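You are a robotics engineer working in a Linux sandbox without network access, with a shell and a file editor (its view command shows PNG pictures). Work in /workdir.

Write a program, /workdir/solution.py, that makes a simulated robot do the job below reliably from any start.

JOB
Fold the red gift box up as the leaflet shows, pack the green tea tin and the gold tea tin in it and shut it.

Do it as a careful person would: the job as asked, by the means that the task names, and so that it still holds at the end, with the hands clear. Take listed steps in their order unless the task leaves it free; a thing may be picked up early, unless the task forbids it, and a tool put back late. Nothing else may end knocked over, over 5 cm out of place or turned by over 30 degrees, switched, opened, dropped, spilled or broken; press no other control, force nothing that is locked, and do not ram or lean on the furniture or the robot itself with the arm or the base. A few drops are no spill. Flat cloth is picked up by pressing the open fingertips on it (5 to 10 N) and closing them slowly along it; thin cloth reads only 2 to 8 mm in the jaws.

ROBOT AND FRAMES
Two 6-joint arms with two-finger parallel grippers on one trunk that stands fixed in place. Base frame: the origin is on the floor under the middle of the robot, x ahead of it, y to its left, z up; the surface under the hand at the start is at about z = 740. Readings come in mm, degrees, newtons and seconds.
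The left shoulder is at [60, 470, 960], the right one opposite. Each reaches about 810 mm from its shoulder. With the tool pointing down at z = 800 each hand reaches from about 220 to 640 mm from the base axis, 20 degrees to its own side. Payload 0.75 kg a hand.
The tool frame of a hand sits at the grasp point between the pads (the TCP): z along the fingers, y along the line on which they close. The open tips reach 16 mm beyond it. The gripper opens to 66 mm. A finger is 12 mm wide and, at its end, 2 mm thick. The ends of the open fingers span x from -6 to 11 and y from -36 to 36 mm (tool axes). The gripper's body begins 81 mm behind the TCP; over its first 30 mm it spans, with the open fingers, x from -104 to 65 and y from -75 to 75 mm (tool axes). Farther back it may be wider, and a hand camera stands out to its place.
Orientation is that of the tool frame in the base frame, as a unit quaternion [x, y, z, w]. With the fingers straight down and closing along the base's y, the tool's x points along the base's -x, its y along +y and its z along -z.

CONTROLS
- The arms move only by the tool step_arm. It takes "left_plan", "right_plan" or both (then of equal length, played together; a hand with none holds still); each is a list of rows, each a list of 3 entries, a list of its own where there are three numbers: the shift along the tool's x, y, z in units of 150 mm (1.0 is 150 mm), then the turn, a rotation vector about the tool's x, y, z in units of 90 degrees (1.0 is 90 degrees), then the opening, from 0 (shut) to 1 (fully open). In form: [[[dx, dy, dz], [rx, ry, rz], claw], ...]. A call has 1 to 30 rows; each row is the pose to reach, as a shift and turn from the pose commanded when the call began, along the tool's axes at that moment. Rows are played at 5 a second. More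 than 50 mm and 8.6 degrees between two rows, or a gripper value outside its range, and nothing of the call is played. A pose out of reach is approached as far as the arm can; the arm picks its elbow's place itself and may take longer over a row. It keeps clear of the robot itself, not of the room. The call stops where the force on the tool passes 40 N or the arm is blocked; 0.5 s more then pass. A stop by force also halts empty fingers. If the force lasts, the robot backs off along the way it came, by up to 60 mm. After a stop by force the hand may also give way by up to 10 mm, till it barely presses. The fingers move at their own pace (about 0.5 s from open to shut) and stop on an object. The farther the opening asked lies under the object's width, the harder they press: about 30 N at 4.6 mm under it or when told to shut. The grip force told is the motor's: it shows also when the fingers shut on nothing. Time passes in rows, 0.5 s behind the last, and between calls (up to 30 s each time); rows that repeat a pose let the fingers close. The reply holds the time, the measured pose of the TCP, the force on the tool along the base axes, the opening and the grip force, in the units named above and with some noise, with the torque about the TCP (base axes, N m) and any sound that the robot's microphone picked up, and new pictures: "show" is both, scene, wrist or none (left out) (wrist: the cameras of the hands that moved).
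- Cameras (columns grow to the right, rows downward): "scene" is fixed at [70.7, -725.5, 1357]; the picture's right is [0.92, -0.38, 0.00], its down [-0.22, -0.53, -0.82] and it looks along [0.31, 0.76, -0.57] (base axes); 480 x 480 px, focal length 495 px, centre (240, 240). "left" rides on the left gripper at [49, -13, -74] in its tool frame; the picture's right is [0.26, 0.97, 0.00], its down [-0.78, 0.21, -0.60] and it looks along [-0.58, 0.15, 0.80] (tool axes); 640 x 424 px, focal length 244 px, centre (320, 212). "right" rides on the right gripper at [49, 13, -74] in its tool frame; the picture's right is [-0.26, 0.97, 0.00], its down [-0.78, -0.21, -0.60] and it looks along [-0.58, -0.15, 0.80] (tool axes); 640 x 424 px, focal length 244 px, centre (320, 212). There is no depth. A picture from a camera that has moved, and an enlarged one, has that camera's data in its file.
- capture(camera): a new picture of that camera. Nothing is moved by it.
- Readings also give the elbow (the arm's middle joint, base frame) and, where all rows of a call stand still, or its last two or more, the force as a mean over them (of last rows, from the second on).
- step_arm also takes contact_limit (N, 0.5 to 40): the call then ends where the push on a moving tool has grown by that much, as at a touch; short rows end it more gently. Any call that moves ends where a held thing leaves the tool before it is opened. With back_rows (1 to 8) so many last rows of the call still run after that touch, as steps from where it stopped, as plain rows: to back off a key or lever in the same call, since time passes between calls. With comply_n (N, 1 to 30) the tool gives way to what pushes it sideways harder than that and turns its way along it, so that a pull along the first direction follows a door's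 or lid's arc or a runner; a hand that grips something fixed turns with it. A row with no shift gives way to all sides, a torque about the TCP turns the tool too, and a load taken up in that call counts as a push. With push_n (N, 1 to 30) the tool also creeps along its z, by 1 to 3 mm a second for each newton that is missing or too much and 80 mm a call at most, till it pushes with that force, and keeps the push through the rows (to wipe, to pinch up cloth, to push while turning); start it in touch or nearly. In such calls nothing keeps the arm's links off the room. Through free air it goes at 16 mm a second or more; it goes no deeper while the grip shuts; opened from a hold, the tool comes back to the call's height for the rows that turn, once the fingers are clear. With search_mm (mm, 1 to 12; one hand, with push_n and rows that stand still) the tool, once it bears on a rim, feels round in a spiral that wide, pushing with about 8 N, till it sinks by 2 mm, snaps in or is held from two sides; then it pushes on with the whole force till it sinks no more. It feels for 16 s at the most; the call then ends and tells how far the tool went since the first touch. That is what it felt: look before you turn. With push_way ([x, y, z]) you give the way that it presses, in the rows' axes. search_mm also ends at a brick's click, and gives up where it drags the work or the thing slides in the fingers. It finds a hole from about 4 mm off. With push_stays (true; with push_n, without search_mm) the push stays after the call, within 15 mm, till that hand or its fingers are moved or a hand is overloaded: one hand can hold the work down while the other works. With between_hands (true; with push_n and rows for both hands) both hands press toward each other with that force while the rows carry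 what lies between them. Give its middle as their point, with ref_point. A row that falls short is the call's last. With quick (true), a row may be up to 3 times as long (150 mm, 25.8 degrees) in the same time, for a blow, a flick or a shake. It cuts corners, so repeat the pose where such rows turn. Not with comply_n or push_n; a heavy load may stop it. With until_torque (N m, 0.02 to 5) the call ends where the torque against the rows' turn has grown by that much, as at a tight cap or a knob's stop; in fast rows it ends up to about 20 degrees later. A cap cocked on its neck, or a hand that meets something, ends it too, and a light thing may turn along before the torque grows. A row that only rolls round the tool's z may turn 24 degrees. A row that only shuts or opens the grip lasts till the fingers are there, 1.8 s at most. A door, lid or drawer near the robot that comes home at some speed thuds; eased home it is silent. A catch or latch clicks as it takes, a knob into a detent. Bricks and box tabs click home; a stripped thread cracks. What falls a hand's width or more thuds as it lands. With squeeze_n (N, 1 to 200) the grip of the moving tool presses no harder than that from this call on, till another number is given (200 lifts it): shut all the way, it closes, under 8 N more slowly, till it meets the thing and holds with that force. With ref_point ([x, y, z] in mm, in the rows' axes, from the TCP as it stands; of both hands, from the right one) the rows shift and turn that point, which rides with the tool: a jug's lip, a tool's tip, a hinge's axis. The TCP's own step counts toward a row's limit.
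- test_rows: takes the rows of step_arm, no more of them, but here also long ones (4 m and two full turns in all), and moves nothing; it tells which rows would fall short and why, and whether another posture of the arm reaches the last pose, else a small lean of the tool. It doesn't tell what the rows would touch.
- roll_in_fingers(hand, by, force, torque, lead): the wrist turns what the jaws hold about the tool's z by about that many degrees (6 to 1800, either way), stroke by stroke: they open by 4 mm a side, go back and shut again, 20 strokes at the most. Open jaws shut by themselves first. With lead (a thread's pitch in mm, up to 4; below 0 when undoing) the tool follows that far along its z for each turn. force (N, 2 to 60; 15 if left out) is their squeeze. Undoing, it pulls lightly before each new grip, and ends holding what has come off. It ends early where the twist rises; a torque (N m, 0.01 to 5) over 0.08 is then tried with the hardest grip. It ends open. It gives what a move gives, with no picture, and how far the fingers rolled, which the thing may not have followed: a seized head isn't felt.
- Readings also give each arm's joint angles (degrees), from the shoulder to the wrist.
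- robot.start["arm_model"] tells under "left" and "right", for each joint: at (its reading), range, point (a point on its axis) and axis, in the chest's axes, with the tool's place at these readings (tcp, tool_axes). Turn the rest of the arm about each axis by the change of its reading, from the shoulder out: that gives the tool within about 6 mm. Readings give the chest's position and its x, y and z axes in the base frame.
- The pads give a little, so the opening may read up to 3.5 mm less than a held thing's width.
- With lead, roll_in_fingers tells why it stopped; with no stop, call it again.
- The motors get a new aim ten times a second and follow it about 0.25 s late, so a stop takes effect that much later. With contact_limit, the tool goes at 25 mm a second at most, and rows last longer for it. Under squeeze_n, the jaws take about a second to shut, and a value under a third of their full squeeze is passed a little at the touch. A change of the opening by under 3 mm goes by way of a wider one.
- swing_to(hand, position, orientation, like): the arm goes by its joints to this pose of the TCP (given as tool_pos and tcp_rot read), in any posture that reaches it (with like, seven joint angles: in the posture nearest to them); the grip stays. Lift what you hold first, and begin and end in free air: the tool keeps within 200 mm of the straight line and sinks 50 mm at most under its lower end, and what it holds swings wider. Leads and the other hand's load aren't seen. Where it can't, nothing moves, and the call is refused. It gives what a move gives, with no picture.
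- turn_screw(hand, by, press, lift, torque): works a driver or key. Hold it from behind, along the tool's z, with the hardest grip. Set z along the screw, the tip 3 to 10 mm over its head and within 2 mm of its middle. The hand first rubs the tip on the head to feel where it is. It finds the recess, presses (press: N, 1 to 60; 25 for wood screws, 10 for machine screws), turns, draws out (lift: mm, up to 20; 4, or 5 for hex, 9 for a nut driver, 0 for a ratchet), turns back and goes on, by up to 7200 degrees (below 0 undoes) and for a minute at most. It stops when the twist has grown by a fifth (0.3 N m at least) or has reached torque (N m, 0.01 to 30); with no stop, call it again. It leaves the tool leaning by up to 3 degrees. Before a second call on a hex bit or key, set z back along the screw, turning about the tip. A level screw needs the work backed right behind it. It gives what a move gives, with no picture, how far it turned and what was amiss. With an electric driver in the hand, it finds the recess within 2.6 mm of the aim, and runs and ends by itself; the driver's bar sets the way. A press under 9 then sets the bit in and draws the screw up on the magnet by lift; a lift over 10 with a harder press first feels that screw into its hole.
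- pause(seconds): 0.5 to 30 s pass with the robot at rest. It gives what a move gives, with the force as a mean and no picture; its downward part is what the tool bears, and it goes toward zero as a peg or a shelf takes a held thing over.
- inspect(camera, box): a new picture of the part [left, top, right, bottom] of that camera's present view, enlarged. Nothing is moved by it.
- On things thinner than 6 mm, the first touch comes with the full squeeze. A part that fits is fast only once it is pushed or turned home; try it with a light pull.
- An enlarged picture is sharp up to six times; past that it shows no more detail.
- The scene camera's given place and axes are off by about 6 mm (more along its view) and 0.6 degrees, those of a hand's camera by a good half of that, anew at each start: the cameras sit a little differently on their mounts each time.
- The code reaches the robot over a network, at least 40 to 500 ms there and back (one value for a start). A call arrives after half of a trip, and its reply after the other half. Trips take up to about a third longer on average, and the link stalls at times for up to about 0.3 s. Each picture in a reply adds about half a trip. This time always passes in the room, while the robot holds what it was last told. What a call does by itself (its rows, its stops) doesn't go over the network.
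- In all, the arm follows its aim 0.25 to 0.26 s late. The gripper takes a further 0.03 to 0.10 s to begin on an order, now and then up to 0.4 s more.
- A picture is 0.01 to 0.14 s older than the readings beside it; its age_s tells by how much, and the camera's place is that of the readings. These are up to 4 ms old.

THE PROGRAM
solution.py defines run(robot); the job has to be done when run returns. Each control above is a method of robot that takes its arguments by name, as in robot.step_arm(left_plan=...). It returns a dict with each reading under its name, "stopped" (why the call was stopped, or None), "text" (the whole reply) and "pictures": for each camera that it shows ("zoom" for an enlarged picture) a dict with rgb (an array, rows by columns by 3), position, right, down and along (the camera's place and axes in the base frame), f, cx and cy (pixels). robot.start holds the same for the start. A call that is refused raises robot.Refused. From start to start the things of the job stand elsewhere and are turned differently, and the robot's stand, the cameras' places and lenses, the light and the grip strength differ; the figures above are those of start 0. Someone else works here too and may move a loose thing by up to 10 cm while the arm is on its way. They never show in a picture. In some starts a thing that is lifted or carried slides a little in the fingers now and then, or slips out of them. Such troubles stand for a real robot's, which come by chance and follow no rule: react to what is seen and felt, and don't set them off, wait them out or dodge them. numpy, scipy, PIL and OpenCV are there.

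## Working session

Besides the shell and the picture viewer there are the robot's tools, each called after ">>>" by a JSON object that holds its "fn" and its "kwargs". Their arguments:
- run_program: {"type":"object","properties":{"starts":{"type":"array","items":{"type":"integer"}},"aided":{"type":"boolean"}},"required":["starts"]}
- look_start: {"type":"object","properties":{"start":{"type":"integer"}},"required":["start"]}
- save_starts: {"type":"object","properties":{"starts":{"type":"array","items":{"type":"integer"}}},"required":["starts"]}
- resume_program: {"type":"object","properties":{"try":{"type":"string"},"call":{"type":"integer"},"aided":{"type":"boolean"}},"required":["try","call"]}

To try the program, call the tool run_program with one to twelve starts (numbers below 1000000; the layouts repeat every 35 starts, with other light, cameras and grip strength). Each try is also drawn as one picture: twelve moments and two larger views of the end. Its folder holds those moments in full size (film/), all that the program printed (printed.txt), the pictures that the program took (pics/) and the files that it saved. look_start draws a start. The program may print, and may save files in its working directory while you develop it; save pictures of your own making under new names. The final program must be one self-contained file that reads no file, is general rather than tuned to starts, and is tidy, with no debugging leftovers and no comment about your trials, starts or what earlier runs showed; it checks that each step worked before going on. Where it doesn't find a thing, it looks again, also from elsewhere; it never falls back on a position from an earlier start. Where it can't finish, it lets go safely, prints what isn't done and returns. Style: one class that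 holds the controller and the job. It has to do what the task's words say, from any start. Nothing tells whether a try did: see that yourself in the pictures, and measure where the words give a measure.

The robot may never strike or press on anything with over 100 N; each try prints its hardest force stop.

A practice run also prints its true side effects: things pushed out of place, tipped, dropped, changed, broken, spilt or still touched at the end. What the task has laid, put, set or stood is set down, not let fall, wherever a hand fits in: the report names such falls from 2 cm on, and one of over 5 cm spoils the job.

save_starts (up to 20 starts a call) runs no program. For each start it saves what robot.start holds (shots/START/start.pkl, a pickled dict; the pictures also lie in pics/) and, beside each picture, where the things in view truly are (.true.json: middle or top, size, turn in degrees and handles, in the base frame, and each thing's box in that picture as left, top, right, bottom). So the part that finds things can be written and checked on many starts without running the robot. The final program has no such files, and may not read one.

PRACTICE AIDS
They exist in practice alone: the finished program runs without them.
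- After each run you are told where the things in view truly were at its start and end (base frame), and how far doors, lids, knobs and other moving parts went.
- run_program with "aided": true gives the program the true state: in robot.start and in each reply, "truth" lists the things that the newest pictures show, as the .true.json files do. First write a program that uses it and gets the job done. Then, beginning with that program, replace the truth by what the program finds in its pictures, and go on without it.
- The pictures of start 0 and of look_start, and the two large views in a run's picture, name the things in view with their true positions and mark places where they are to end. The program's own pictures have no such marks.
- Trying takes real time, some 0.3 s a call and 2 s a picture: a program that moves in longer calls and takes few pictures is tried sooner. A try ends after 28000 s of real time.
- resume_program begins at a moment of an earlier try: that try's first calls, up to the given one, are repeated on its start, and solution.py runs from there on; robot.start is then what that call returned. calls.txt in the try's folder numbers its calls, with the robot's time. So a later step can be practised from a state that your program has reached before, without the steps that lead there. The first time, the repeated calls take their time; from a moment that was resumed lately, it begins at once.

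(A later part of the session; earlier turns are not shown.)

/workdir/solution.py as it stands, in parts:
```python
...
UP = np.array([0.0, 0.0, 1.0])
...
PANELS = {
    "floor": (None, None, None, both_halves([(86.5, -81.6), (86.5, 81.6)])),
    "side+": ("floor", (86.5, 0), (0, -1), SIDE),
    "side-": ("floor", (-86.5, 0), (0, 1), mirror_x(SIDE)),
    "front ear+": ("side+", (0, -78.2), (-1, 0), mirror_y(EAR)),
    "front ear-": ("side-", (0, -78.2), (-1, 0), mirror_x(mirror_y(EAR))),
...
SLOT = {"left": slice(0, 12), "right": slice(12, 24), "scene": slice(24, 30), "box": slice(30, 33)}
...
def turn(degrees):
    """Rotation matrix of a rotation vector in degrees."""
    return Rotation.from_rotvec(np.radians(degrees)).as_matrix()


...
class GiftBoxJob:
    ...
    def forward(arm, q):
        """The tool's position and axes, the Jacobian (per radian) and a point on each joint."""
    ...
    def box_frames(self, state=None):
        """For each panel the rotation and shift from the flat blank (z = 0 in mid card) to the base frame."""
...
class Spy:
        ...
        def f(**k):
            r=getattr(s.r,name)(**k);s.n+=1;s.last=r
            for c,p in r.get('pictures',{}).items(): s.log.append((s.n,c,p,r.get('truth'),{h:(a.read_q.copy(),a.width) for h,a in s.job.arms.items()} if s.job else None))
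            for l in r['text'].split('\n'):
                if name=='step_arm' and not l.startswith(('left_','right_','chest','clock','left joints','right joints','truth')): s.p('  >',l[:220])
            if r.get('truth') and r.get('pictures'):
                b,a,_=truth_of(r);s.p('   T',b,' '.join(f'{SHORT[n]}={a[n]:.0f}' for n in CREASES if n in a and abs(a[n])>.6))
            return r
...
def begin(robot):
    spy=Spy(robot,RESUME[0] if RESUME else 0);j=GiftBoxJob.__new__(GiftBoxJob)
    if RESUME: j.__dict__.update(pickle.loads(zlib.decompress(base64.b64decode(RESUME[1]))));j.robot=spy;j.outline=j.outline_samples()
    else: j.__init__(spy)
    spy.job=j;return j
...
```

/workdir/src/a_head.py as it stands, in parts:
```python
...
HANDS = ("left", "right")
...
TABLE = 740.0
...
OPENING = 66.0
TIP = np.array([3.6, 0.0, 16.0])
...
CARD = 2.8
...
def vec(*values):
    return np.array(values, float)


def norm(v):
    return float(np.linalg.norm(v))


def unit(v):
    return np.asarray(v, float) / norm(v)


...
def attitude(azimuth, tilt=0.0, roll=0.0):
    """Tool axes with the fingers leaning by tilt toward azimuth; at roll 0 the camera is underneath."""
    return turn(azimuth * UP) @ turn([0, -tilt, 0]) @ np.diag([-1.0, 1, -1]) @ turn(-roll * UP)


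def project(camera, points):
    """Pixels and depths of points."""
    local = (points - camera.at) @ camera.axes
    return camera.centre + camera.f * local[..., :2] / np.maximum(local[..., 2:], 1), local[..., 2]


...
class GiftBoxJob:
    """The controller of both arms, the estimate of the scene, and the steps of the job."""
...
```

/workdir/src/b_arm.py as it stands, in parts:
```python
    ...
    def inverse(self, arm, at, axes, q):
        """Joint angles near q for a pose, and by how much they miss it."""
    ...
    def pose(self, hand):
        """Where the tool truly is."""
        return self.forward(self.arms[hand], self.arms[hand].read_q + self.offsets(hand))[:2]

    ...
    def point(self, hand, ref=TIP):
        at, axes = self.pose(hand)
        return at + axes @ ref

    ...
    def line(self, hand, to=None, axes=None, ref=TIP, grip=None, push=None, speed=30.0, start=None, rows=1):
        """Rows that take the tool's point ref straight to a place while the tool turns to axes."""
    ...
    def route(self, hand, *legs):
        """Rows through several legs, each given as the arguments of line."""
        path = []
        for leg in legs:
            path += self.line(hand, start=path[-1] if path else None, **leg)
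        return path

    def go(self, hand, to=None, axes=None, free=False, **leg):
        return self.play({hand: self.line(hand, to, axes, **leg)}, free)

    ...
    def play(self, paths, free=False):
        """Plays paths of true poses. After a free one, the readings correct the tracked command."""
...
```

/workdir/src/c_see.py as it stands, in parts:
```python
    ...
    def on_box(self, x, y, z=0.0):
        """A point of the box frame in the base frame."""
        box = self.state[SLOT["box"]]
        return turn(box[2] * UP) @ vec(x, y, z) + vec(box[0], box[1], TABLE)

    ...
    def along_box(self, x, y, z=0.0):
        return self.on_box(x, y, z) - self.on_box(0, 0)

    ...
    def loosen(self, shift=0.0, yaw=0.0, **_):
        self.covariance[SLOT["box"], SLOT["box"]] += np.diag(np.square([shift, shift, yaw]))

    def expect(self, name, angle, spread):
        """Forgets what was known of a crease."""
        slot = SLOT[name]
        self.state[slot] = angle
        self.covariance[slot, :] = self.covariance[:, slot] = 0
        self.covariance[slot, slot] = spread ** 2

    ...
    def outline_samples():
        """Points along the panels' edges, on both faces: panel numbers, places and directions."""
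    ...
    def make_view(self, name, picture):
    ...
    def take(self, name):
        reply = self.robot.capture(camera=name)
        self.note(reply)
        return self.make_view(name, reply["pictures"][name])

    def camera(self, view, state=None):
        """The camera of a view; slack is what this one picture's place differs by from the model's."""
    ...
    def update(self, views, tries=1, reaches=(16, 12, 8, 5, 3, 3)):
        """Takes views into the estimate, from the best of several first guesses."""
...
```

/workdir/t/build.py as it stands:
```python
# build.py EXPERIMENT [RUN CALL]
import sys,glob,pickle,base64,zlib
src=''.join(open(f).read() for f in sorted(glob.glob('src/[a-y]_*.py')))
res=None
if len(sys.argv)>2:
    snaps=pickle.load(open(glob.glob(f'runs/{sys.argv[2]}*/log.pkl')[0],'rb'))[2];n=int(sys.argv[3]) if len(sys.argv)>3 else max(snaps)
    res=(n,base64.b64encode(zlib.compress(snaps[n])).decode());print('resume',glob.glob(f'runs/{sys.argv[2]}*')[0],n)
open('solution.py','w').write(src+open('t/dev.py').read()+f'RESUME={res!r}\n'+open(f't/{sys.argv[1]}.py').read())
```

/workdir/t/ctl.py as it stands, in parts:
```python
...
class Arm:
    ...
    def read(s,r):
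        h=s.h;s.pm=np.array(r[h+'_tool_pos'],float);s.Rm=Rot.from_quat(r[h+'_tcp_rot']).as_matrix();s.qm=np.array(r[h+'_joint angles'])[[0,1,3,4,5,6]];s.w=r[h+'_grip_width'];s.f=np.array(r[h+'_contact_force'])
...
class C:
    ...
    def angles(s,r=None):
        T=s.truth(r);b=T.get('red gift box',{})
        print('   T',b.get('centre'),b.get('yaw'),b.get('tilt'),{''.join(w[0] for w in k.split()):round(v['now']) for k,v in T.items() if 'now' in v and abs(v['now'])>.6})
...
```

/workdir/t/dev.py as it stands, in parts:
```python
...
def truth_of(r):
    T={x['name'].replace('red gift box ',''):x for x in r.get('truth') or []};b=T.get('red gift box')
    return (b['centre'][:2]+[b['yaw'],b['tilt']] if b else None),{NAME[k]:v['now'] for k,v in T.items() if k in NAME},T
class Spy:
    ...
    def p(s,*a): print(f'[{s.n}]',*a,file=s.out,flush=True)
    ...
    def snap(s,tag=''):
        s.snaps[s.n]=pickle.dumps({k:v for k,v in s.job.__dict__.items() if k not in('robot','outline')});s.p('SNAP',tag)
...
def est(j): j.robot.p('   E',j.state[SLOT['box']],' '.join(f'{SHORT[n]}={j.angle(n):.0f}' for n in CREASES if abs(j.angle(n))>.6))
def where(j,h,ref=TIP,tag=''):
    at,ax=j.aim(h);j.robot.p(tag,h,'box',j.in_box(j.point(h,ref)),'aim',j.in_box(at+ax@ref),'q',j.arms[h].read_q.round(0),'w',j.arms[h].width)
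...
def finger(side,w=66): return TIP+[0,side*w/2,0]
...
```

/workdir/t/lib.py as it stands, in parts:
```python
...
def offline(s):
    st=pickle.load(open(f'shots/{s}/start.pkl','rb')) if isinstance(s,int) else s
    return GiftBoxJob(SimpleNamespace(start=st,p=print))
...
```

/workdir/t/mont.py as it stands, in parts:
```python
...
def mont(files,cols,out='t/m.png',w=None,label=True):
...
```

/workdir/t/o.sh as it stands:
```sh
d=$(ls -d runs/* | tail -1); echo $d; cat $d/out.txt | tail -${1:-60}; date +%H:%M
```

>>> {"fn": "resume_program", "kwargs": {"try": "runs/008_start4", "call": 9}}

```text
start 4: the program ran to its end; ended at 19 s after 2 calls; force stops 0; side effects: none; picture: runs/016_start4/film.png
truly, at the start (base frame, mm): red gift box middle [423.0, 35.0, 741.0], turned 180.0 degrees; green tea tin middle [471.0, 379.0, 750.0], turned 92.0 degrees; red gift box inside top [423.0, 33.0, 743.0], turned 180.0 degrees; gold tea tin middle [509.0, -359.0, 750.0], turned -59.0 degrees; red gift box right back ear middle [310.0, -73.0, 741.0], turned to 0.0 degrees (shut 90.0, open 0.0); red gift box wall top middle [423.0, 173.0, 741.0], turned to -0.0 degrees (shut 90.0, open 0.0); red gift box inner wall middle [424.0, 202.0, 741.0], turned to -0.0 degrees (shut 90.0, open 0.0); red gift box right lid wing middle [320.0, -180.0, 741.0], turned to 0.0 degrees (shut 90.0, open 0.0); red gift box front wall middle [423.0, 143.0, 741.0], turned to -0.0 degrees (shut 90.0, open 0.0); red gift box right front ear middle [310.0, 142.0, 741.0], turned to -0.0 degrees (shut 90.0, open 0.0); red gift box back wall middle [423.0, -74.0, 741.0], turned to -0.0 degrees (shut 90.0, open 0.0); red gift box lid middle [423.0, -177.0, 741.0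], turned to 0.0 degrees (shut 90.0, open 0.0); red gift box right side middle [310.0, 35.0, 741.0], turned to -0.0 degrees (shut 90.0, open 0.0); red gift box left front ear middle [536.0, 142.0, 741.0], turned to -0.0 degrees (shut 90.0, open 0.0); red gift box lid flap middle [422.0, -275.0, 741.0], turned to 0.0 degrees (shut 90.0, open 0.0); red gift box left lid wing middle [525.0, -180.0, 741.0], turned to 0.0 degrees (shut 90.0, open 0.0)
truly, at the end (base frame, mm): red gift box middle [423.0, 35.0, 741.0], turned 180.0 degrees; green tea tin middle [471.0, 379.0, 750.0], turned 92.0 degrees; gold tea tin middle [509.0, -359.0, 750.0], turned -59.0 degrees; red gift box front wall middle [423.0, 143.0, 741.0], turned to -0.0 degrees (shut 90.0, open 0.0); red gift box wall top middle [423.0, 173.0, 741.0], turned to -0.0 degrees (shut 90.0, open 0.0); red gift box inner wall middle [424.0, 202.0, 741.0], turned to -0.0 degrees (shut 90.0, open 0.0); red gift box right front ear middle [310.0, 142.0, 741.0], turned to -0.0 degrees (shut 90.0, open 0.0); red gift box right side middle [310.0, 35.0, 741.0], turned to -0.0 degrees (shut 90.0, open 0.0); red gift box left front ear middle [536.0, 142.0, 741.0], turned to -0.0 degrees (shut 90.0, open 0.0); red gift box left side middle [536.0, 34.0, 741.0], turned to -0.0 degrees (shut 90.0, open 0.0); red gift box lid flap middle [422.0, -275.0, 741.0], turned to 0.0 degrees (shut 90.0, open 0.0); red gift box back wall middle [423.0, -74.0, 741.0], turned to -0.0 degrees (shut 90.0, open 0.0); red gift box lid middle [423.0, -177.0, 741.0], turned to 0.0 degrees (shut 90.0, open 0.0); red gift box right back ear middle [310.0, -73.0, 741.0], turned to 0.0 degrees (shut 90.0, open 0.0); red gift box right lid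 wing middle [320.0, -180.0, 741.0], turned to 0.0 degrees (shut 90.0, open 0.0); red gift box left back ear middle [536.0, -73.0, 741.0], turned to 0.0 degrees (shut 90.0, open 0.0)
truly, parts that move: red gift box right back ear turns from 90 (shut) to 0 (open) degrees: 0 at the start, 0 to 0 on the way, 0 at the end; red gift box wall top turns from 90 (shut) to 0 (open) degrees: -0 at the start, -0 to -0 on the way, -0 at the end; red gift box inner wall turns from 90 (shut) to 0 (open) degrees: -0 at the start, -0 to -0 on the way, -0 at the end; red gift box right lid wing turns from 90 (shut) to 0 (open) degrees: 0 at the start, 0 to 0 on the way, 0 at the end; red gift box front wall turns from 90 (shut) to 0 (open) degrees: -0 at the start, -0 to -0 on the way, -0 at the end; red gift box right front ear turns from 90 (shut) to 0 (open) degrees: -0 at the start, -0 to -0 on the way, -0 at the end; red gift box back wall turns from 90 (shut) to 0 (open) degrees: -0 at the start, -0 to -0 on the way, -0 at the end; red gift box lid turns from 90 (shut) to 0 (open) degrees: 0 at the start, 0 to 0 on the way, 0 at the end
```

```bash
cd /workdir && sh t/o.sh 60 | grep -v SNAP; cat t/lib.py t/mont.py
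```

```text
runs/016_start4
[11] [ 191.1  705.8 1410.8] [ 0.4 -0.7 -0.6]
[11] no 0
[11] no 90
[11] no 90
[11] no 180
[11] no -90
17:18
import glob,sys,json
for f in sorted(glob.glob('src/[a-y]_*.py')): pass
exec(''.join(open(f).read() for f in sorted(glob.glob('src/[a-y]_*.py')))+open('t/dev.py').read())
sys.path.insert(0,'t');from mont import mont
def offline(s):
    st=pickle.load(open(f'shots/{s}/start.pkl','rb')) if isinstance(s,int) else s
    return GiftBoxJob(SimpleNamespace(start=st,p=print))
def overlay(j,view,state=None):
    im=np.ascontiguousarray(view.picture['rgb']).copy();cam=j.camera(view,state);P,d=project(cam,j.outline_points(j.box_frames(state))[0])
    for p in P[d>10][::2]:
        if abs(p).max()<2000: cv2.circle(im,(int(round(p[0])),int(round(p[1]))),0,(0,255,255),-1)
    return im
import sys,numpy as np
from PIL import Image, ImageDraw
def mont(files,cols,out='t/m.png',w=None,label=True):
    ims=[Image.open(f).convert('RGB') if isinstance(f,str) else Image.fromarray(f) for f in files]
    if w: ims=[i.resize((w,int(i.height*w/i.width)),Image.LANCZOS) for i in ims]
    W=max(i.width for i in ims);H=max(i.height for i in ims)
    rows=(len(ims)+cols-1)//cols
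    M=Image.new('RGB',(W*cols,H*rows))
    for k,i in enumerate(ims):
        if label and isinstance(files[k],str): ImageDraw.Draw(i).text((3,3),files[k].split('/')[-1],fill=(0,255,255))
        M.paste(i,(k%cols*W,k//cols*H))
    M.save(out)
if __name__=='__main__':
    mont(sys.argv[3:],int(sys.argv[1]),w=int(sys.argv[2]) or None)
```

```bash
cd /workdir && cat > t/x6.py <<'E'
def experiment(j):
    j.play({'right':j.line('right',vec(400,-170,850),attitude(0,0,0),ref=vec(0,0,0)),'left':j.line('left',vec(400,30,850),attitude(-90,85,0),ref=vec(0,0,0))},True)
    for k,(roll,g) in enumerate([(0,1),(90,1),(90,0),(-90,1)]):
        j.go('right',None,attitude(0,0,roll),ref=vec(0,0,0),grip=g,rows=5,free=True);j.take('left');j.robot.snap()
E
python3 t/build.py x6 008 9
```

```text
resume runs/008_start4 9
```

>>> {"fn": "resume_program", "kwargs": {"try": "runs/008_start4", "call": 9}}

```text
start 4: the program ran to its end; ended at 16 s after 0 calls; force stops 0; side effects: none; picture: runs/017_start4/film.png
truly, at the start (base frame, mm): red gift box middle [423.0, 35.0, 741.0], turned 180.0 degrees; green tea tin middle [471.0, 379.0, 750.0], turned 92.0 degrees; red gift box inside top [423.0, 33.0, 743.0], turned 180.0 degrees; gold tea tin middle [509.0, -359.0, 750.0], turned -59.0 degrees; red gift box right back ear middle [310.0, -73.0, 741.0], turned to 0.0 degrees (shut 90.0, open 0.0); red gift box wall top middle [423.0, 173.0, 741.0], turned to -0.0 degrees (shut 90.0, open 0.0); red gift box inner wall middle [424.0, 202.0, 741.0], turned to -0.0 degrees (shut 90.0, open 0.0); red gift box right lid wing middle [320.0, -180.0, 741.0], turned to 0.0 degrees (shut 90.0, open 0.0); red gift box front wall middle [423.0, 143.0, 741.0],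 turned to -0.0 degrees (shut 90.0, open 0.0); red gift box right front ear middle [310.0, 142.0, 741.0], turned to -0.0 degrees (shut 90.0, open 0.0); red gift box back wall middle [423.0, -74.0, 741.0], turned to -0.0 degrees (shut 90.0, open 0.0); red gift box lid middle [423.0, -177.0, 741.0], turned to 0.0 degrees (shut 90.0, open 0.0); red gift box right side middle [310.0, 35.0, 741.0], turned to -0.0 degrees (shut 90.0, open 0.0); red gift box left front ear middle [536.0, 142.0, 741.0], turned to -0.0 degrees (shut 90.0, open 0.0); red gift box lid flap middle [422.0, -275.0, 741.0], turned to 0.0 degrees (shut 90.0, open 0.0); red gift box left lid wing middle [525.0, -180.0, 741.0], turned to 0.0 degrees (shut 90.0, open 0.0)
truly, at the end (base frame, mm): red gift box middle [423.0, 35.0, 741.0], turned 180.0 degrees; green tea tin middle [471.0, 379.0, 750.0], turned 92.0 degrees; gold tea tin middle [509.0, -359.0, 750.0], turned -59.0 degrees; red gift box front wall middle [423.0, 143.0, 741.0], turned to -0.0 degrees (shut 90.0, open 0.0); red gift box lid middle [423.0, -177.0, 741.0], turned to 0.0 degrees (shut 90.0, open 0.0); red gift box wall top middle [423.0, 173.0, 741.0], turned to -0.0 degrees (shut 90.0, open 0.0); red gift box inner wall middle [424.0, 202.0, 741.0], turned to -0.0 degrees (shut 90.0, open 0.0); red gift box right front ear middle [310.0, 142.0, 741.0], turned to -0.0 degrees (shut 90.0, open 0.0); red gift box right lid wing middle [320.0, -180.0, 741.0], turned to 0.0 degrees (shut 90.0, open 0.0); red gift box back wall middle [423.0, -74.0, 741.0], turned to -0.0 degrees (shut 90.0, open 0.0); red gift box right back ear middle [310.0, -73.0, 741.0], turned to 0.0 degrees (shut 90.0, open 0.0); red gift box lid flap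 middle [422.0, -275.0, 741.0], turned to 0.0 degrees (shut 90.0, open 0.0); red gift box right side middle [310.0, 35.0, 741.0], turned to -0.0 degrees (shut 90.0, open 0.0); red gift box left lid wing middle [525.0, -180.0, 741.0], turned to 0.0 degrees (shut 90.0, open 0.0); red gift box left front ear middle [536.0, 142.0, 741.0], turned to -0.0 degrees (shut 90.0, open 0.0); red gift box left back ear middle [536.0, -73.0, 741.0], turned to 0.0 degrees (shut 90.0, open 0.0)
truly, parts that move: red gift box right back ear turns from 90 (shut) to 0 (open) degrees: 0 at the start, 0 to 0 on the way, 0 at the end; red gift box wall top turns from 90 (shut) to 0 (open) degrees: -0 at the start, -0 to -0 on the way, -0 at the end; red gift box inner wall turns from 90 (shut) to 0 (open) degrees: -0 at the start, -0 to -0 on the way, -0 at the end; red gift box right lid wing turns from 90 (shut) to 0 (open) degrees: 0 at the start, 0 to 0 on the way, 0 at the end; red gift box front wall turns from 90 (shut) to 0 (open) degrees: -0 at the start, -0 to -0 on the way, -0 at the end; red gift box right front ear turns from 90 (shut) to 0 (open) degrees: -0 at the start, -0 to -0 on the way, -0 at the end; red gift box back wall turns from 90 (shut) to 0 (open) degrees: -0 at the start, -0 to -0 on the way, -0 at the end; red gift box lid turns from 90 (shut) to 0 (open) degrees: 0 at the start, 0 to 0 on the way, 0 at the end
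```

```bash
cd /workdir && sh t/o.sh 60 | grep -v SNAP; cat >> t/lib.py <<'E'
def load(run):
    start,log,snaps=pickle.load(open(glob.glob(f'runs/{run}*/log.pkl')[0],'rb'));return start,log,snaps
def job_at(snaps,n):
    j=GiftBoxJob.__new__(GiftBoxJob);j.__dict__.update(pickle.loads(snaps[n]));j.outline=j.outline_samples();j.robot=SimpleNamespace(p=print);return j
E
cat > t/a.py <<'E'
exec(open('t/lib.py').read())
_,log,snaps=load('017');ims=[]
for n,c,p,*_ in log:
    j=job_at(snaps,n);v=j.make_view('left',p);cam=j.camera(v);at,ax=j.pose('right')
    k=0 if abs(ax[0,0])>.7 else 1
    us,zs=np.meshgrid(np.arange(-130,130,.5),np.arange(-200,30,.5));P=at+us[...,None]*ax[:,k]+zs[...,None]*ax[:,2]
    px=project(cam,P)[0].astype(np.float32);im=cv2.remap(p['rgb'],px[...,0],px[...,1],cv2.INTER_CUBIC);im=(255*(im/255.)**.55).astype(np.uint8)
    im[::40,::3]=(0,255,255);im[::3,20::40]=(0,255,255);im[400,:]=im[:,260]=(255,0,0);cv2.putText(im,'xy'[k],(5,20),0,.7,(255,255,0),2);ims.append(im)
mont(ims,2)
E
python3 t/a.py
```

```text
runs/017_start4
[9] Traceback (most recent call last):
  File "solution.py", line 609, in run
    try: experiment(j)
         ~~~~~~~~~~^^^
  File "solution.py", line 635, in experiment
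    j.play({'right':j.line('right',vec(400,-170,850),attitude(0,0,0),ref=vec(0,0,0)),'left':j.line('left',vec(400,30,850),attitude(-90,85,0),ref=vec(0,0,0))},True)
    ~~~~~~^^^^^^^^^^^^^^^^^^^^^^^^^^^^^^^^^^^^^^^^^^^^^^^^^^^^^^^^^^^^^^^^^^^^^^^^^^^^^^^^^^^^^^^^^^^^^^^^^^^^^^^^^^^^^^^^^^^^^^^^^^^^^^^^^^^^^^^^^^^^^^^^^^^^^^^^^
  File "solution.py", line 251, in play
    raise Failure(f"the {hand} arm does not reach")
<run_path>.Failure: the left arm does not reach

17:19Traceback (most recent call last):
  File "/workdir/t/a.py", line 9, in <module>
    mont(ims,2)
    ~~~~^^^^^^^
  File "/workdir/t/mont.py", line 6, in mont
    W=max(i.width for i in ims);H=max(i.height for i in ims)
ValueError: max() iterable argument is empty
```

View /workdir/t/m.png

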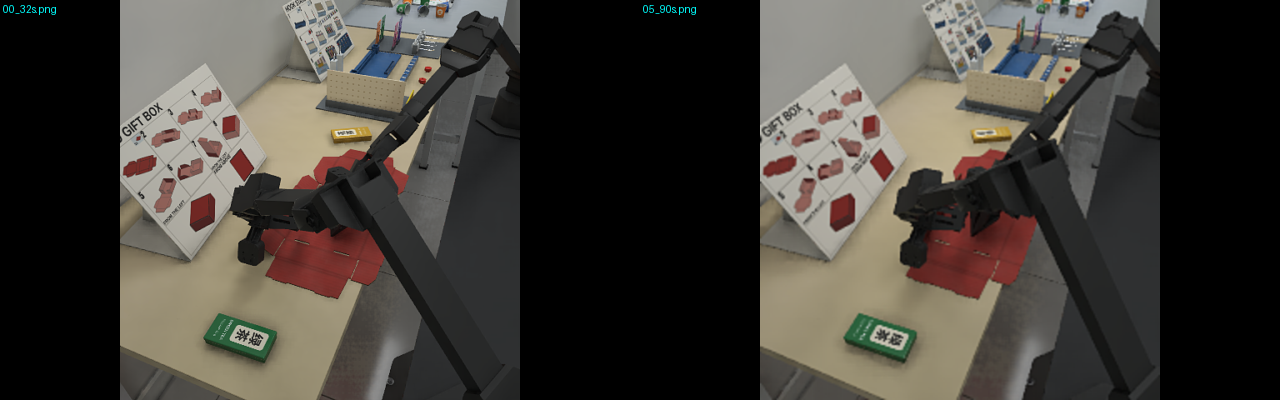

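```bash
cd /workdir && cat > t/dry.py <<'E'
# dry.py : runs solution.py without the simulator (perfect tracking, no pictures)
import sys
src=open('solution.py').read();exec(src)
class Fake:
    Refused=Exception;start=None
    def __getattr__(s,n): return lambda **k:{'text':'','stopped':None}
def send(s,commands):
    for h in commands: s.arms[h].read_q=s.arms[h].q.copy();s.arms[h].width=66*s.arms[h].grip;s.arms[h].read_pose=s.forward(s.arms[h],s.arms[h].q)[:2]
    ROWS.append(len(next(iter(commands.values()))));return True
ROWS=[]
GiftBoxJob.send=send;GiftBoxJob.take=lambda s,n:SimpleNamespace(name=n,matches=999,slack=0);GiftBoxJob.update=lambda s,*a,**k:999;GiftBoxJob.note=lambda s,r:None
DRY=True
j=begin(Fake());j.robot.p=lambda *a:None
try: experiment(j);print('dry ok',len(ROWS),'calls',sum(ROWS)/5+len(ROWS),'s')
except Exception:
    import traceback;t=traceback.extract_tb(sys.exc_info()[2]);L=src.split('\n');print('DRY FAIL',sys.exc_info()[1]);[print('  ',f.name,L[f.lineno-1].strip()[:150]) for f in t[1:]];sys.exit(1)
E
cat > t/x6.py <<'E'
def experiment(j):
    j.play({'right':j.line('right',vec(400,-170,850),attitude(0,0,0),ref=vec(0,0,0)),'left':j.line('left',vec(400,40,850),attitude(-80,70,0),ref=vec(0,0,0))},True)
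    for k,(roll,g) in enumerate([(0,1),(90,1),(90,0),(-80,1)]):
        j.go('right',None,attitude(0,0,roll),ref=vec(0,0,0),grip=g,rows=5,free=True);j.take('left');j.robot.snap()
E
python3 t/build.py x6 008 9; python3 t/dry.py
```

```text
resume runs/008_start4 9
DRY FAIL the left arm does not reach
   experiment j.play({'right':j.line('right',vec(400,-170,850),attitude(0,0,0),ref=vec(0,0,0)),'left':j.line('left',vec(400,40,850),attitude(-80,70,0),ref=vec(0,0,0
   play raise Failure(f"the {hand} arm does not reach")
```

```bash
cd /workdir && cat > t/a.py <<'E'
exec(open('t/lib.py').read())
_,log,snaps=load('008');j=job_at(snaps,9)
for h in HANDS: print(j.arms[h].range.tolist(), j.arms[h].q, j.arms[h].points.round(0).tolist())
def ik(h,p,A,ref=TIP):
    arm=j.arms[h];q=arm.q
    for at,ax,*_ in j.line(h,p,A,ref): q,m=j.inverse(arm,at,ax,q)
    return q.round(0),round(m,1)
for az,t,r in[(-80,70,0),(-60,70,0),(-90,45,0),(-90,45,180),(-90,45,-179),(-90,45,90),(-90,45,-90),(-50,45,0),(0,0,0)]:
    print(az,t,r,ik('left',vec(420,50,760),attitude(az,t,r)),ik('right',vec(420,-50,760),attitude(-az,t,-r)))
E
python3 t/a.py
```

```text
[[-175.0, 175.0], [-104.0, 70.0], [2.0, 178.0], [-175.0, 175.0], [-105.0, 126.0], [-175.0, 175.0]] [ 49.5  16.8 110.9 -24.3  26.3 105.7] [[60.0, 470.0, 912.0], [60.0, 470.0, 960.0], [159.0, 379.0, 1234.0], [306.0, 244.0, 1216.0], [380.0, 177.0, 1207.0], [379.0, 178.0, 1102.0]]
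[[-175.0, 175.0], [-104.0, 70.0], [2.0, 178.0], [-175.0, 175.0], [-105.0, 126.0], [-175.0, 175.0]] [ 46.7  13.8 115.4 -21.1  22.7 107.4] [[60.0, -470.0, 912.0], [60.0, -470.0, 960.0], [151.0, -353.0, 1227.0], [274.0, -195.0, 1213.0], [335.0, -116.0, 1206.0], [334.0, -117.0, 1101.0]]
-80 70 0 (array([  34.,   50.,  105., -236.,   54.,  202.]), 0.0) (array([  34.,   50.,  106., -236.,   54.,  202.]), 0.0)
-60 70 0 (array([  43.,   47.,  114., -200.,   52.,  187.]), 0.0) (array([  43.,   47.,  114., -200.,   52.,  187.]), 0.0)
-90 45 0 (array([  37.,   43.,   95.,   74.,   36., -114.]), 0.0) (array([  37.,   43.,   95.,   74.,   36., -114.]), 0.0)
-90 45 180 (array([36., 44., 95., 75., 36., 64.]), 0.0) (array([36., 44., 95., 75., 36., 64.]), 0.0)
-90 45 -179 (array([36., 44., 95., 75., 36., 65.]), 0.0) (array([36., 44., 95., 76., 36., 65.]), 0.0)
-90 45 90 (array([ 36.,  44.,  94.,  74.,  36., -24.]), 0.0) (array([ 36.,  44.,  94.,  74.,  36., -24.]), 0.0)
-90 45 -90 (array([ 37.,  43.,  96.,  76.,  36., 154.]), 0.0) (array([ 37.,  43.,  96.,  76.,  36., 154.]), 0.0)
-50 45 0 (array([  49.,   38.,  107., -184.,   10.,  183.]), 0.0) (array([  49.,   38.,  107., -183.,   10.,  183.]), 0.0)
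0 0 0 (array([49., 54., 58.,  0., 68., 49.]), 0.0) (array([49., 54., 58.,  0., 68., 49.]), 0.0)
```

```bash
cd /workdir && sed -i 's/vec(400,40,850),attitude(-80,70,0)/vec(420,20,880),attitude(-95,48,0)/' t/x6.py && python3 t/build.py x6 008 9; python3 t/dry.py; cat > t/a.py <<'E'
exec(open('t/lib.py').read())
_,log,snaps=load('018');ims=[]
for n,c,p,*_ in log:
    j=job_at(snaps,n);v=j.make_view('left',p);cam=j.camera(v);at,ax=j.pose('right')
    k=0 if abs(ax[0,0])>.7 else 1
    us,zs=np.meshgrid(np.arange(-130,130,.5),np.arange(-200,30,.5));P=at+us[...,None]*ax[:,k]+zs[...,None]*ax[:,2]
    px=project(cam,P)[0].astype(np.float32);im=cv2.remap(p['rgb'],px[...,0],px[...,1],cv2.INTER_CUBIC);im=(255*(im/255.)**.55).astype(np.uint8)
    im[::40,::3]=(0,255,255);im[::3,20::40]=(0,255,255);im[400,:]=im[:,260]=(255,0,0);cv2.putText(im,'xy'[k]+str((ax.T@(cam.at-at)).round()),(5,20),0,.7,(255,255,0),2);ims.append(im)
mont(ims,2)
E
```

```text
resume runs/008_start4 9
dry ok 5 calls 18.4 s
```

>>> {"fn": "resume_program", "kwargs": {"try": "runs/008_start4", "call": 9}}

```text
start 4: the program ran to its end; ended at 34 s after 10 calls; force stops 0; side effects: none; picture: runs/018_start4/film.png
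truly, at the start (base frame, mm): red gift box middle [423.0, 35.0, 741.0], turned 180.0 degrees; green tea tin middle [471.0, 379.0, 750.0], turned 92.0 degrees; red gift box inside top [423.0, 33.0, 743.0], turned 180.0 degrees; gold tea tin middle [509.0, -359.0, 750.0], turned -59.0 degrees; red gift box right back ear middle [310.0, -73.0, 741.0], turned to 0.0 degrees (shut 90.0, open 0.0); red gift box wall top middle [423.0, 173.0, 741.0], turned to -0.0 degrees (shut 90.0, open 0.0); red gift box inner wall middle [424.0, 202.0, 741.0], turned to -0.0 degrees (shut 90.0, open 0.0); red gift box right lid wing middle [320.0, -180.0, 741.0], turned to 0.0 degrees (shut 90.0, open 0.0); red gift box front wall middle [423.0, 143.0, 741.0], turned to -0.0 degrees (shut 90.0, open 0.0); red gift box right front ear middle [310.0, 142.0, 741.0], turned to -0.0 degrees (shut 90.0, open 0.0); red gift box back wall middle [423.0, -74.0, 741.0], turned to -0.0 degrees (shut 90.0, open 0.0); red gift box lid middle [423.0, -177.0, 741.0], turned to 0.0 degrees (shut 90.0, open 0.0); red gift box right side middle [310.0, 35.0, 741.0], turned to -0.0 degrees (shut 90.0, open 0.0); red gift box left front ear middle [536.0, 142.0, 741.0], turned to -0.0 degrees (shut 90.0, open 0.0); red gift box lid flap middle [422.0, -275.0, 741.0], turned to 0.0 degrees (shut 90.0, open 0.0); red gift box left lid wing middle [525.0, -180.0, 741.0], turned to 0.0 degrees (shut 90.0, open 0.0)
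truly, at the end (base frame, mm): red gift box middle [423.0, 35.0, 741.0], turned 180.0 degrees; green tea tin middle [471.0, 379.0, 750.0], turned 92.0 degrees; red gift box inside top [423.0, 33.0, 743.0], turned 180.0 degrees; gold tea tin middle [509.0, -359.0, 750.0], turned -59.0 degrees; red gift box lid middle [423.0, -177.0, 741.0], turned to 0.0 degrees (shut 90.0, open 0.0); red gift box right lid wing middle [320.0, -180.0, 741.0], turned to 0.0 degrees (shut 90.0, open 0.0); red gift box back wall middle [423.0, -74.0, 741.0], turned to -0.0 degrees (shut 90.0, open 0.0); red gift box lid flap middle [422.0, -275.0, 741.0], turned to 0.0 degrees (shut 90.0, open 0.0); red gift box left lid wing middle [525.0, -180.0, 741.0], turned to 0.0 degrees (shut 90.0, open 0.0); red gift box right back ear middle [310.0, -73.0, 741.0], turned to 0.0 degrees (shut 90.0, open 0.0); red gift box right side middle [310.0, 35.0, 741.0], turned to -0.0 degrees (shut 90.0, open 0.0); red gift box left side middle [536.0, 34.0, 741.0], turned to -0.0 degrees (shut 90.0, open 0.0); red gift box front wall middle [423.0, 143.0, 741.0], turned to -0.0 degrees (shut 90.0, open 0.0); red gift box left back ear middle [536.0, -73.0, 741.0], turned to 0.0 degrees (shut 90.0, open 0.0); red gift box wall top middle [423.0, 173.0, 741.0], turned to -0.0 degrees (shut 90.0, open 0.0); red gift box right front ear middle [310.0, 142.0, 741.0], turned to -0.0 degrees (shut 90.0, open 0.0)
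truly, parts that move: red gift box right back ear turns from 90 (shut) to 0 (open) degrees: 0 at the start, 0 to 0 on the way, 0 at the end; red gift box wall top turns from 90 (shut) to 0 (open) degrees: -0 at the start, -0 to -0 on the way, -0 at the end; red gift box inner wall turns from 90 (shut) to 0 (open) degrees: -0 at the start, -0 to -0 on the way, -0 at the end; red gift box right lid wing turns from 90 (shut) to 0 (open) degrees: 0 at the start, 0 to 0 on the way, 0 at the end; red gift box front wall turns from 90 (shut) to 0 (open) degrees: -0 at the start, -0 to -0 on the way, -0 at the end; red gift box right front ear turns from 90 (shut) to 0 (open) degrees: -0 at the start, -0 to -0 on the way, -0 at the end; red gift box back wall turns from 90 (shut) to 0 (open) degrees: -0 at the start, -0 to -0 on the way, -0 at the end; red gift box lid turns from 90 (shut) to 0 (open) degrees: 0 at the start, 0 to 0 on the way, 0 at the end
```

```bash
cd /workdir && sh t/o.sh 60 | grep -v SNAP; python3 t/a.py
```

```text
runs/018_start4
17:20
```

View /workdir/t/m.png

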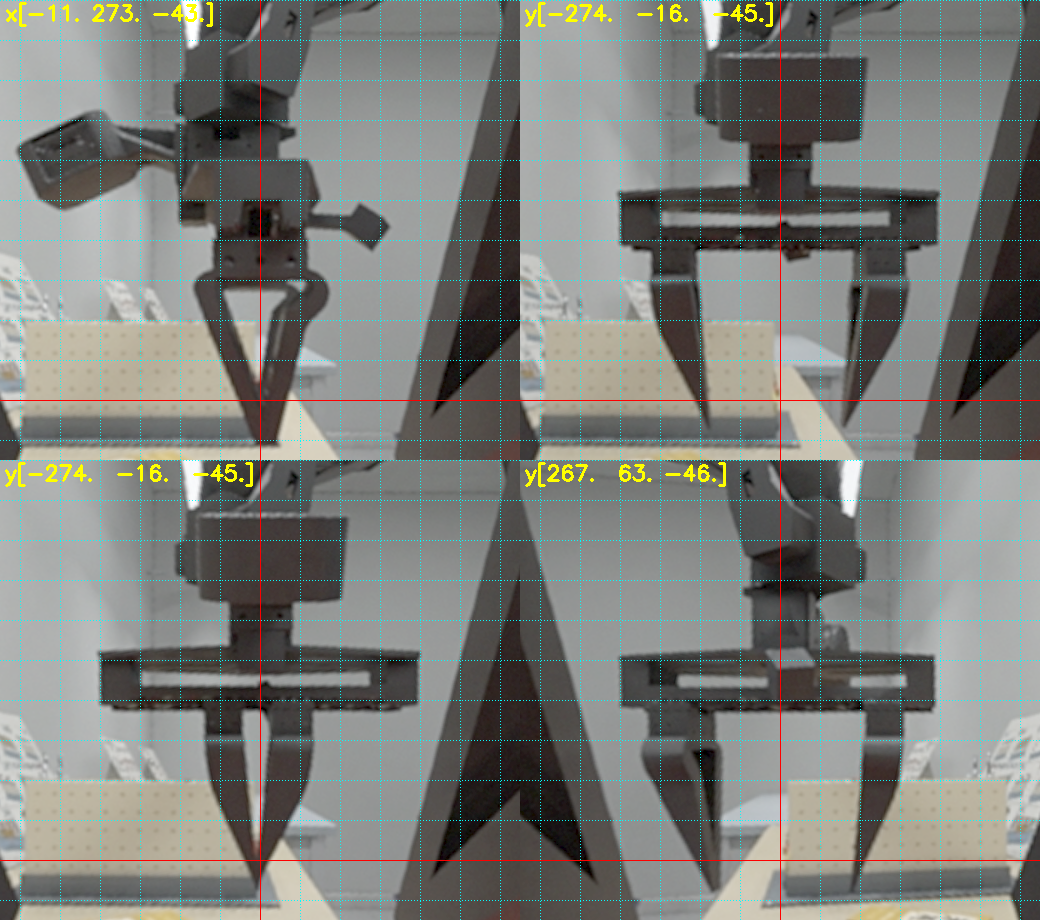

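```bash
cd /workdir
cat > t/a.py <<'E'
exec(open('t/lib.py').read())
ims=[];D={}
for s in range(35):
    st=pickle.load(open(f'shots/{s}/start.pkl','rb'));j=offline(st);T={}
    for f in glob.glob(f'shots/{s}/pics/*.true.json'):
        for t in json.load(open(f))['things']: T[t['name']]=t
    D[s]=T
    xs,ys=np.meshgrid(np.arange(900,50,-5.),np.arange(650,-650,-5.),indexing='ij')
    v=j.make_view('scene',st['pictures']['scene']);px=project(j.camera(v),np.stack([xs,ys,0*xs+740],-1))[0].astype(np.float32)
    im=cv2.remap(v.picture['rgb'],px[...,0],px[...,1],1)
    f=lambda p:(int((650-p[1])/5),int((900-p[0])/5))
    j.state[SLOT['box']]=[405,50,180 if abs(T['red gift box']['yaw'])>90 else 0]
    if abs(T['red gift box']['yaw'])<90: j.state[31]=-50
    for n,(ax,at) in j.box_frames().items(): cv2.polylines(im,[np.array([f(ax@vec(*c,0)+at) for c in PANELS[n][3]])],True,(0,255,255))
    for n in('green tea tin','gold tea tin'):
        if n in T: t=T[n];cv2.polylines(im,[np.array([f(turn(t['yaw']*UP)@vec(a*28,b*60,0)+t['centre']) for a,b in[(1,1),(1,-1),(-1,-1),(-1,1)]])],True,(255,0,255))
    cv2.putText(im,str(s),(3,14),0,.5,(255,255,0),2);ims.append(im)
pickle.dump(D,open('t/truth0.pkl','wb'));mont(ims,6)
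E
python3 t/a.py
```

```text
(no output)
```

View /workdir/t/m.png

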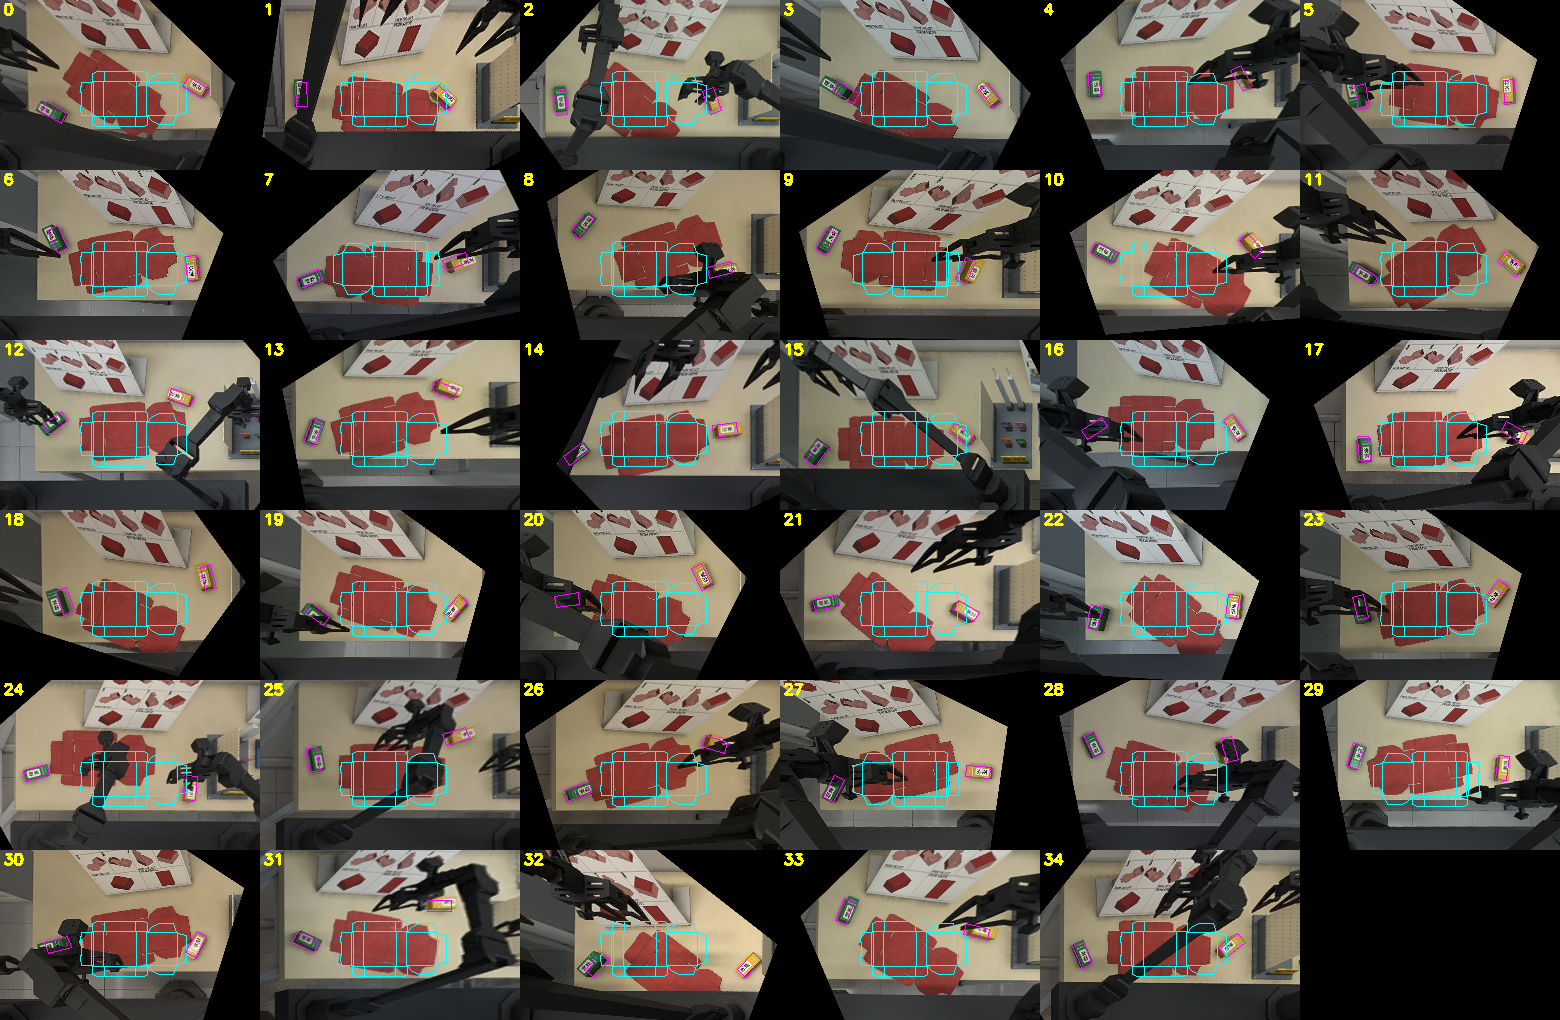

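```bash
cd /workdir && cat >> t/dev.py <<'E'
def cheat(j,cam='left'):
    if 'DRY' in globals(): return
    v=j.take(cam)
    for n,a in truth_of(j.robot.last)[1].items(): j.expect(n,a,1.5)
    return v
def roles(j):
    j.far=1 if j.along_box(1,0)[0]>0 else -1
    j.front_hand,j.lid_hand=HANDS if j.along_box(0,1)[1]<0 else HANDS[::-1]
E
cat > src/d_fold.py <<'E'

    # ------------------------------------------------------------------ folding

    def on_panel(self, name, x, y, z=-CARD / 2, **angles):
        """A point of a panel, given on the flat blank, with that panel's crease at an angle."""
        state = self.state.copy()
        for key, angle in angles.items():
            state[SLOT[name if key == "angle" else key]] = angle
        axes, at = self.box_frames(state)[name]
        return at + axes @ vec(x, y, z)

    def stance(self, camera_side, lean_x=0.0, lean_y=0.0):
        """Tool axes with the fingers leaning toward the box's x and y, and the camera to a side."""
        fingers = unit(self.along_box(np.tan(np.radians(lean_x)), np.tan(np.radians(lean_y)), -1))
        closing = unit(np.cross(fingers, self.along_box(*camera_side)))
        return np.c_[np.cross(closing, fingers), closing, fingers]

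    def leaning(self, hand, lean, lean_x=0.0):
        """Closing across the box, coming in from the hand's own end, with the camera on top."""
        inward = 1 if hand == self.front_hand else -1
        return self.stance((0, inward), lean_x, inward * lean)

    @staticmethod
    def fingertip(axes, toward=None, width=OPENING):
        """The lowest point of the tip of the finger that lies toward a direction, or of the shut fingers."""
        y = 0 if toward is None else np.sign(axes[:, 1] @ toward) * width / 2
        return TIP + vec(-4.9 * np.clip(axes[2, 0] * 10, -1, 1), y, 1)

    def hold(self, hand, x, y, lean=35, force=18.0):
        axes = self.leaning(hand, lean)
        tip = self.fingertip(axes)
        self.play({hand: self.route(hand, dict(to=self.on_box(x, y, 70), axes=axes, ref=tip, grip=0, rows=3),
                                    dict(to=self.on_box(x, y, 10), ref=tip, speed=15))}, True)
        self.play({hand: self.route(hand, dict(to=self.on_box(x, y, CARD), ref=tip, speed=4),
                                    dict(push=-force * UP, rows=3))})

    def pry(self, hand, edge, hinge, tip, to=38, force=9.0):
        """Raises a flat panel by the friction of a finger that presses on its edge."""
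        out, radius = unit(edge - hinge), norm(edge - hinge)
        legs = [dict(to=edge + 4 * out + 8 * UP, speed=12), dict(to=edge + 4 * out, speed=4, push=-3 * UP),
                dict(to=edge, push=-force * out - 3 * UP, rows=5)]
        for angle in np.radians(np.linspace(4, to, 8)):
            radial = out * np.cos(angle) + UP * np.sin(angle)
            legs.append(dict(to=hinge + radius * radial, speed=4, push=UP - force * radial))
        legs.append(dict(to=edge + 9 * out + radius * np.sin(angle) * UP, speed=10, push=0 * UP))
        self.play({hand: self.route(hand, *[dict(leg, ref=tip) for leg in legs])})

    def swing(self, hand, edge, hinge, tip, start, to, depth=9.0):
        """Folds a raised panel over with the inner face of a finger."""
        out, radius, legs = unit(edge - hinge), norm(edge - hinge), []
        for angle in np.linspace(start, to, int((to - start) / 12) + 2):
            radial = out * np.cos(np.radians(angle)) + UP * np.sin(np.radians(angle))
            outside = np.cross(radial, np.cross(out, UP))
            spot = hinge + CARD / 2 * (UP + outside) + radius * radial - depth * (UP if angle < 90 else radial)
            spot[2] = max(spot[2], TABLE + 1.5)
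            if not legs:
                legs.append(dict(to=spot + 7 * out, speed=10))
            legs.append(dict(to=spot, speed=7, rows=1 + (len(legs) == 1),
                             push=-5 * radial * np.clip((85 - angle) / 25, 0, 1) - outside * np.clip(angle / 25, 1, 6)))
        self.play({hand: self.route(hand, *[dict(leg, ref=tip) for leg in legs])})
E
cat > t/x7.py <<'E'
def side(j,s,first=False):
    h=j.front_hand;Y=-45;name='side'+'+-'[s<0]
    A=j.leaning(h,40 if s==j.far else 30,-3*s);tip=j.fingertip(A,j.along_box(s,0))
    j.play({h:j.route(h,dict(to=j.point(h)*[1,1,0]+vec(0,0,825)),dict(to=j.on_box(146*s,Y,75),axes=A,ref=tip,grip=1),dict(to=j.on_box(146*s,Y,25),ref=tip))},True)
    j.loosen(3,1);j.update([cheat(j)]);est(j)
    j.pry(h,j.on_box(139.7*s,Y),j.on_box(86.5*s,Y),tip);cheat(j)
    j.swing(h,j.on_box(139.7*s,Y),j.on_box(86.5*s,Y),tip,12,112);cheat(j);where(j,h,tip)
    j.play({h:j.route(h,dict(to=j.on_box(108*s,Y,48),ref=tip,push=0*UP,speed=10),dict(to=j.on_box(108*s,Y,75),ref=tip))});cheat(j);j.robot.snap()
def ear(j,s,e,h,gap=12):
    name=('front' if e<0 else 'back')+' ear'+'+-'[s<0];W=50
    A=j.leaning(h,35);o=j.along_box(s,0);tip=j.fingertip(A,o,W);tin=j.fingertip(A,-o,W);mid=j.fingertip(A)
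    P=lambda a,r=38:j.on_panel(name,s*(86.5+38),e*(78.2+r),angle=a)
    j.play({h:j.route(h,dict(to=P(0)+8*o+40*UP,axes=A,ref=tip,grip=W/66),dict(to=P(0)+8*o,ref=tip,speed=12))},True)
    inw=j.along_box(0,-e)
    j.play({h:j.route(h,*[dict(to=P(a),ref=tip,speed=6) for a in np.linspace(0,95,8)])});cheat(j);where(j,h,tip)
    hinge=P(0,0)
    j.play({h:j.route(h,dict(to=P(55),ref=tip,speed=8),dict(to=hinge+6*o-32*inw,ref=tip,speed=10))});cheat(j)
    j.play({h:j.route(h,dict(to=hinge+4*o+24*inw,ref=tip,speed=7))});cheat(j)
    j.play({h:j.route(h,dict(to=hinge-gap/2*o+33*inw,ref=mid,speed=7,grip=gap/66,rows=4))});cheat(j);where(j,h,mid)
    j.play({h:j.route(h,dict(to=hinge+4*o-5*inw,ref=tip,speed=7,grip=W/66),dict(to=hinge+4*o-20*inw+35*UP,ref=tip,speed=12))});cheat(j);j.robot.snap()
def experiment(j):
    roles(j);j.hold(j.lid_hand,0,10,38)
    for s in(j.far,-j.far): side(j,s)
    for s,g in((j.far,12),(-j.far,6)): ear(j,s,-1,j.front_hand,g)
E
python3 t/build.py x7 008 9; python3 t/dry.py
```

```text
resume runs/008_start4 9
dry ok 22 calls 76.6 s
```

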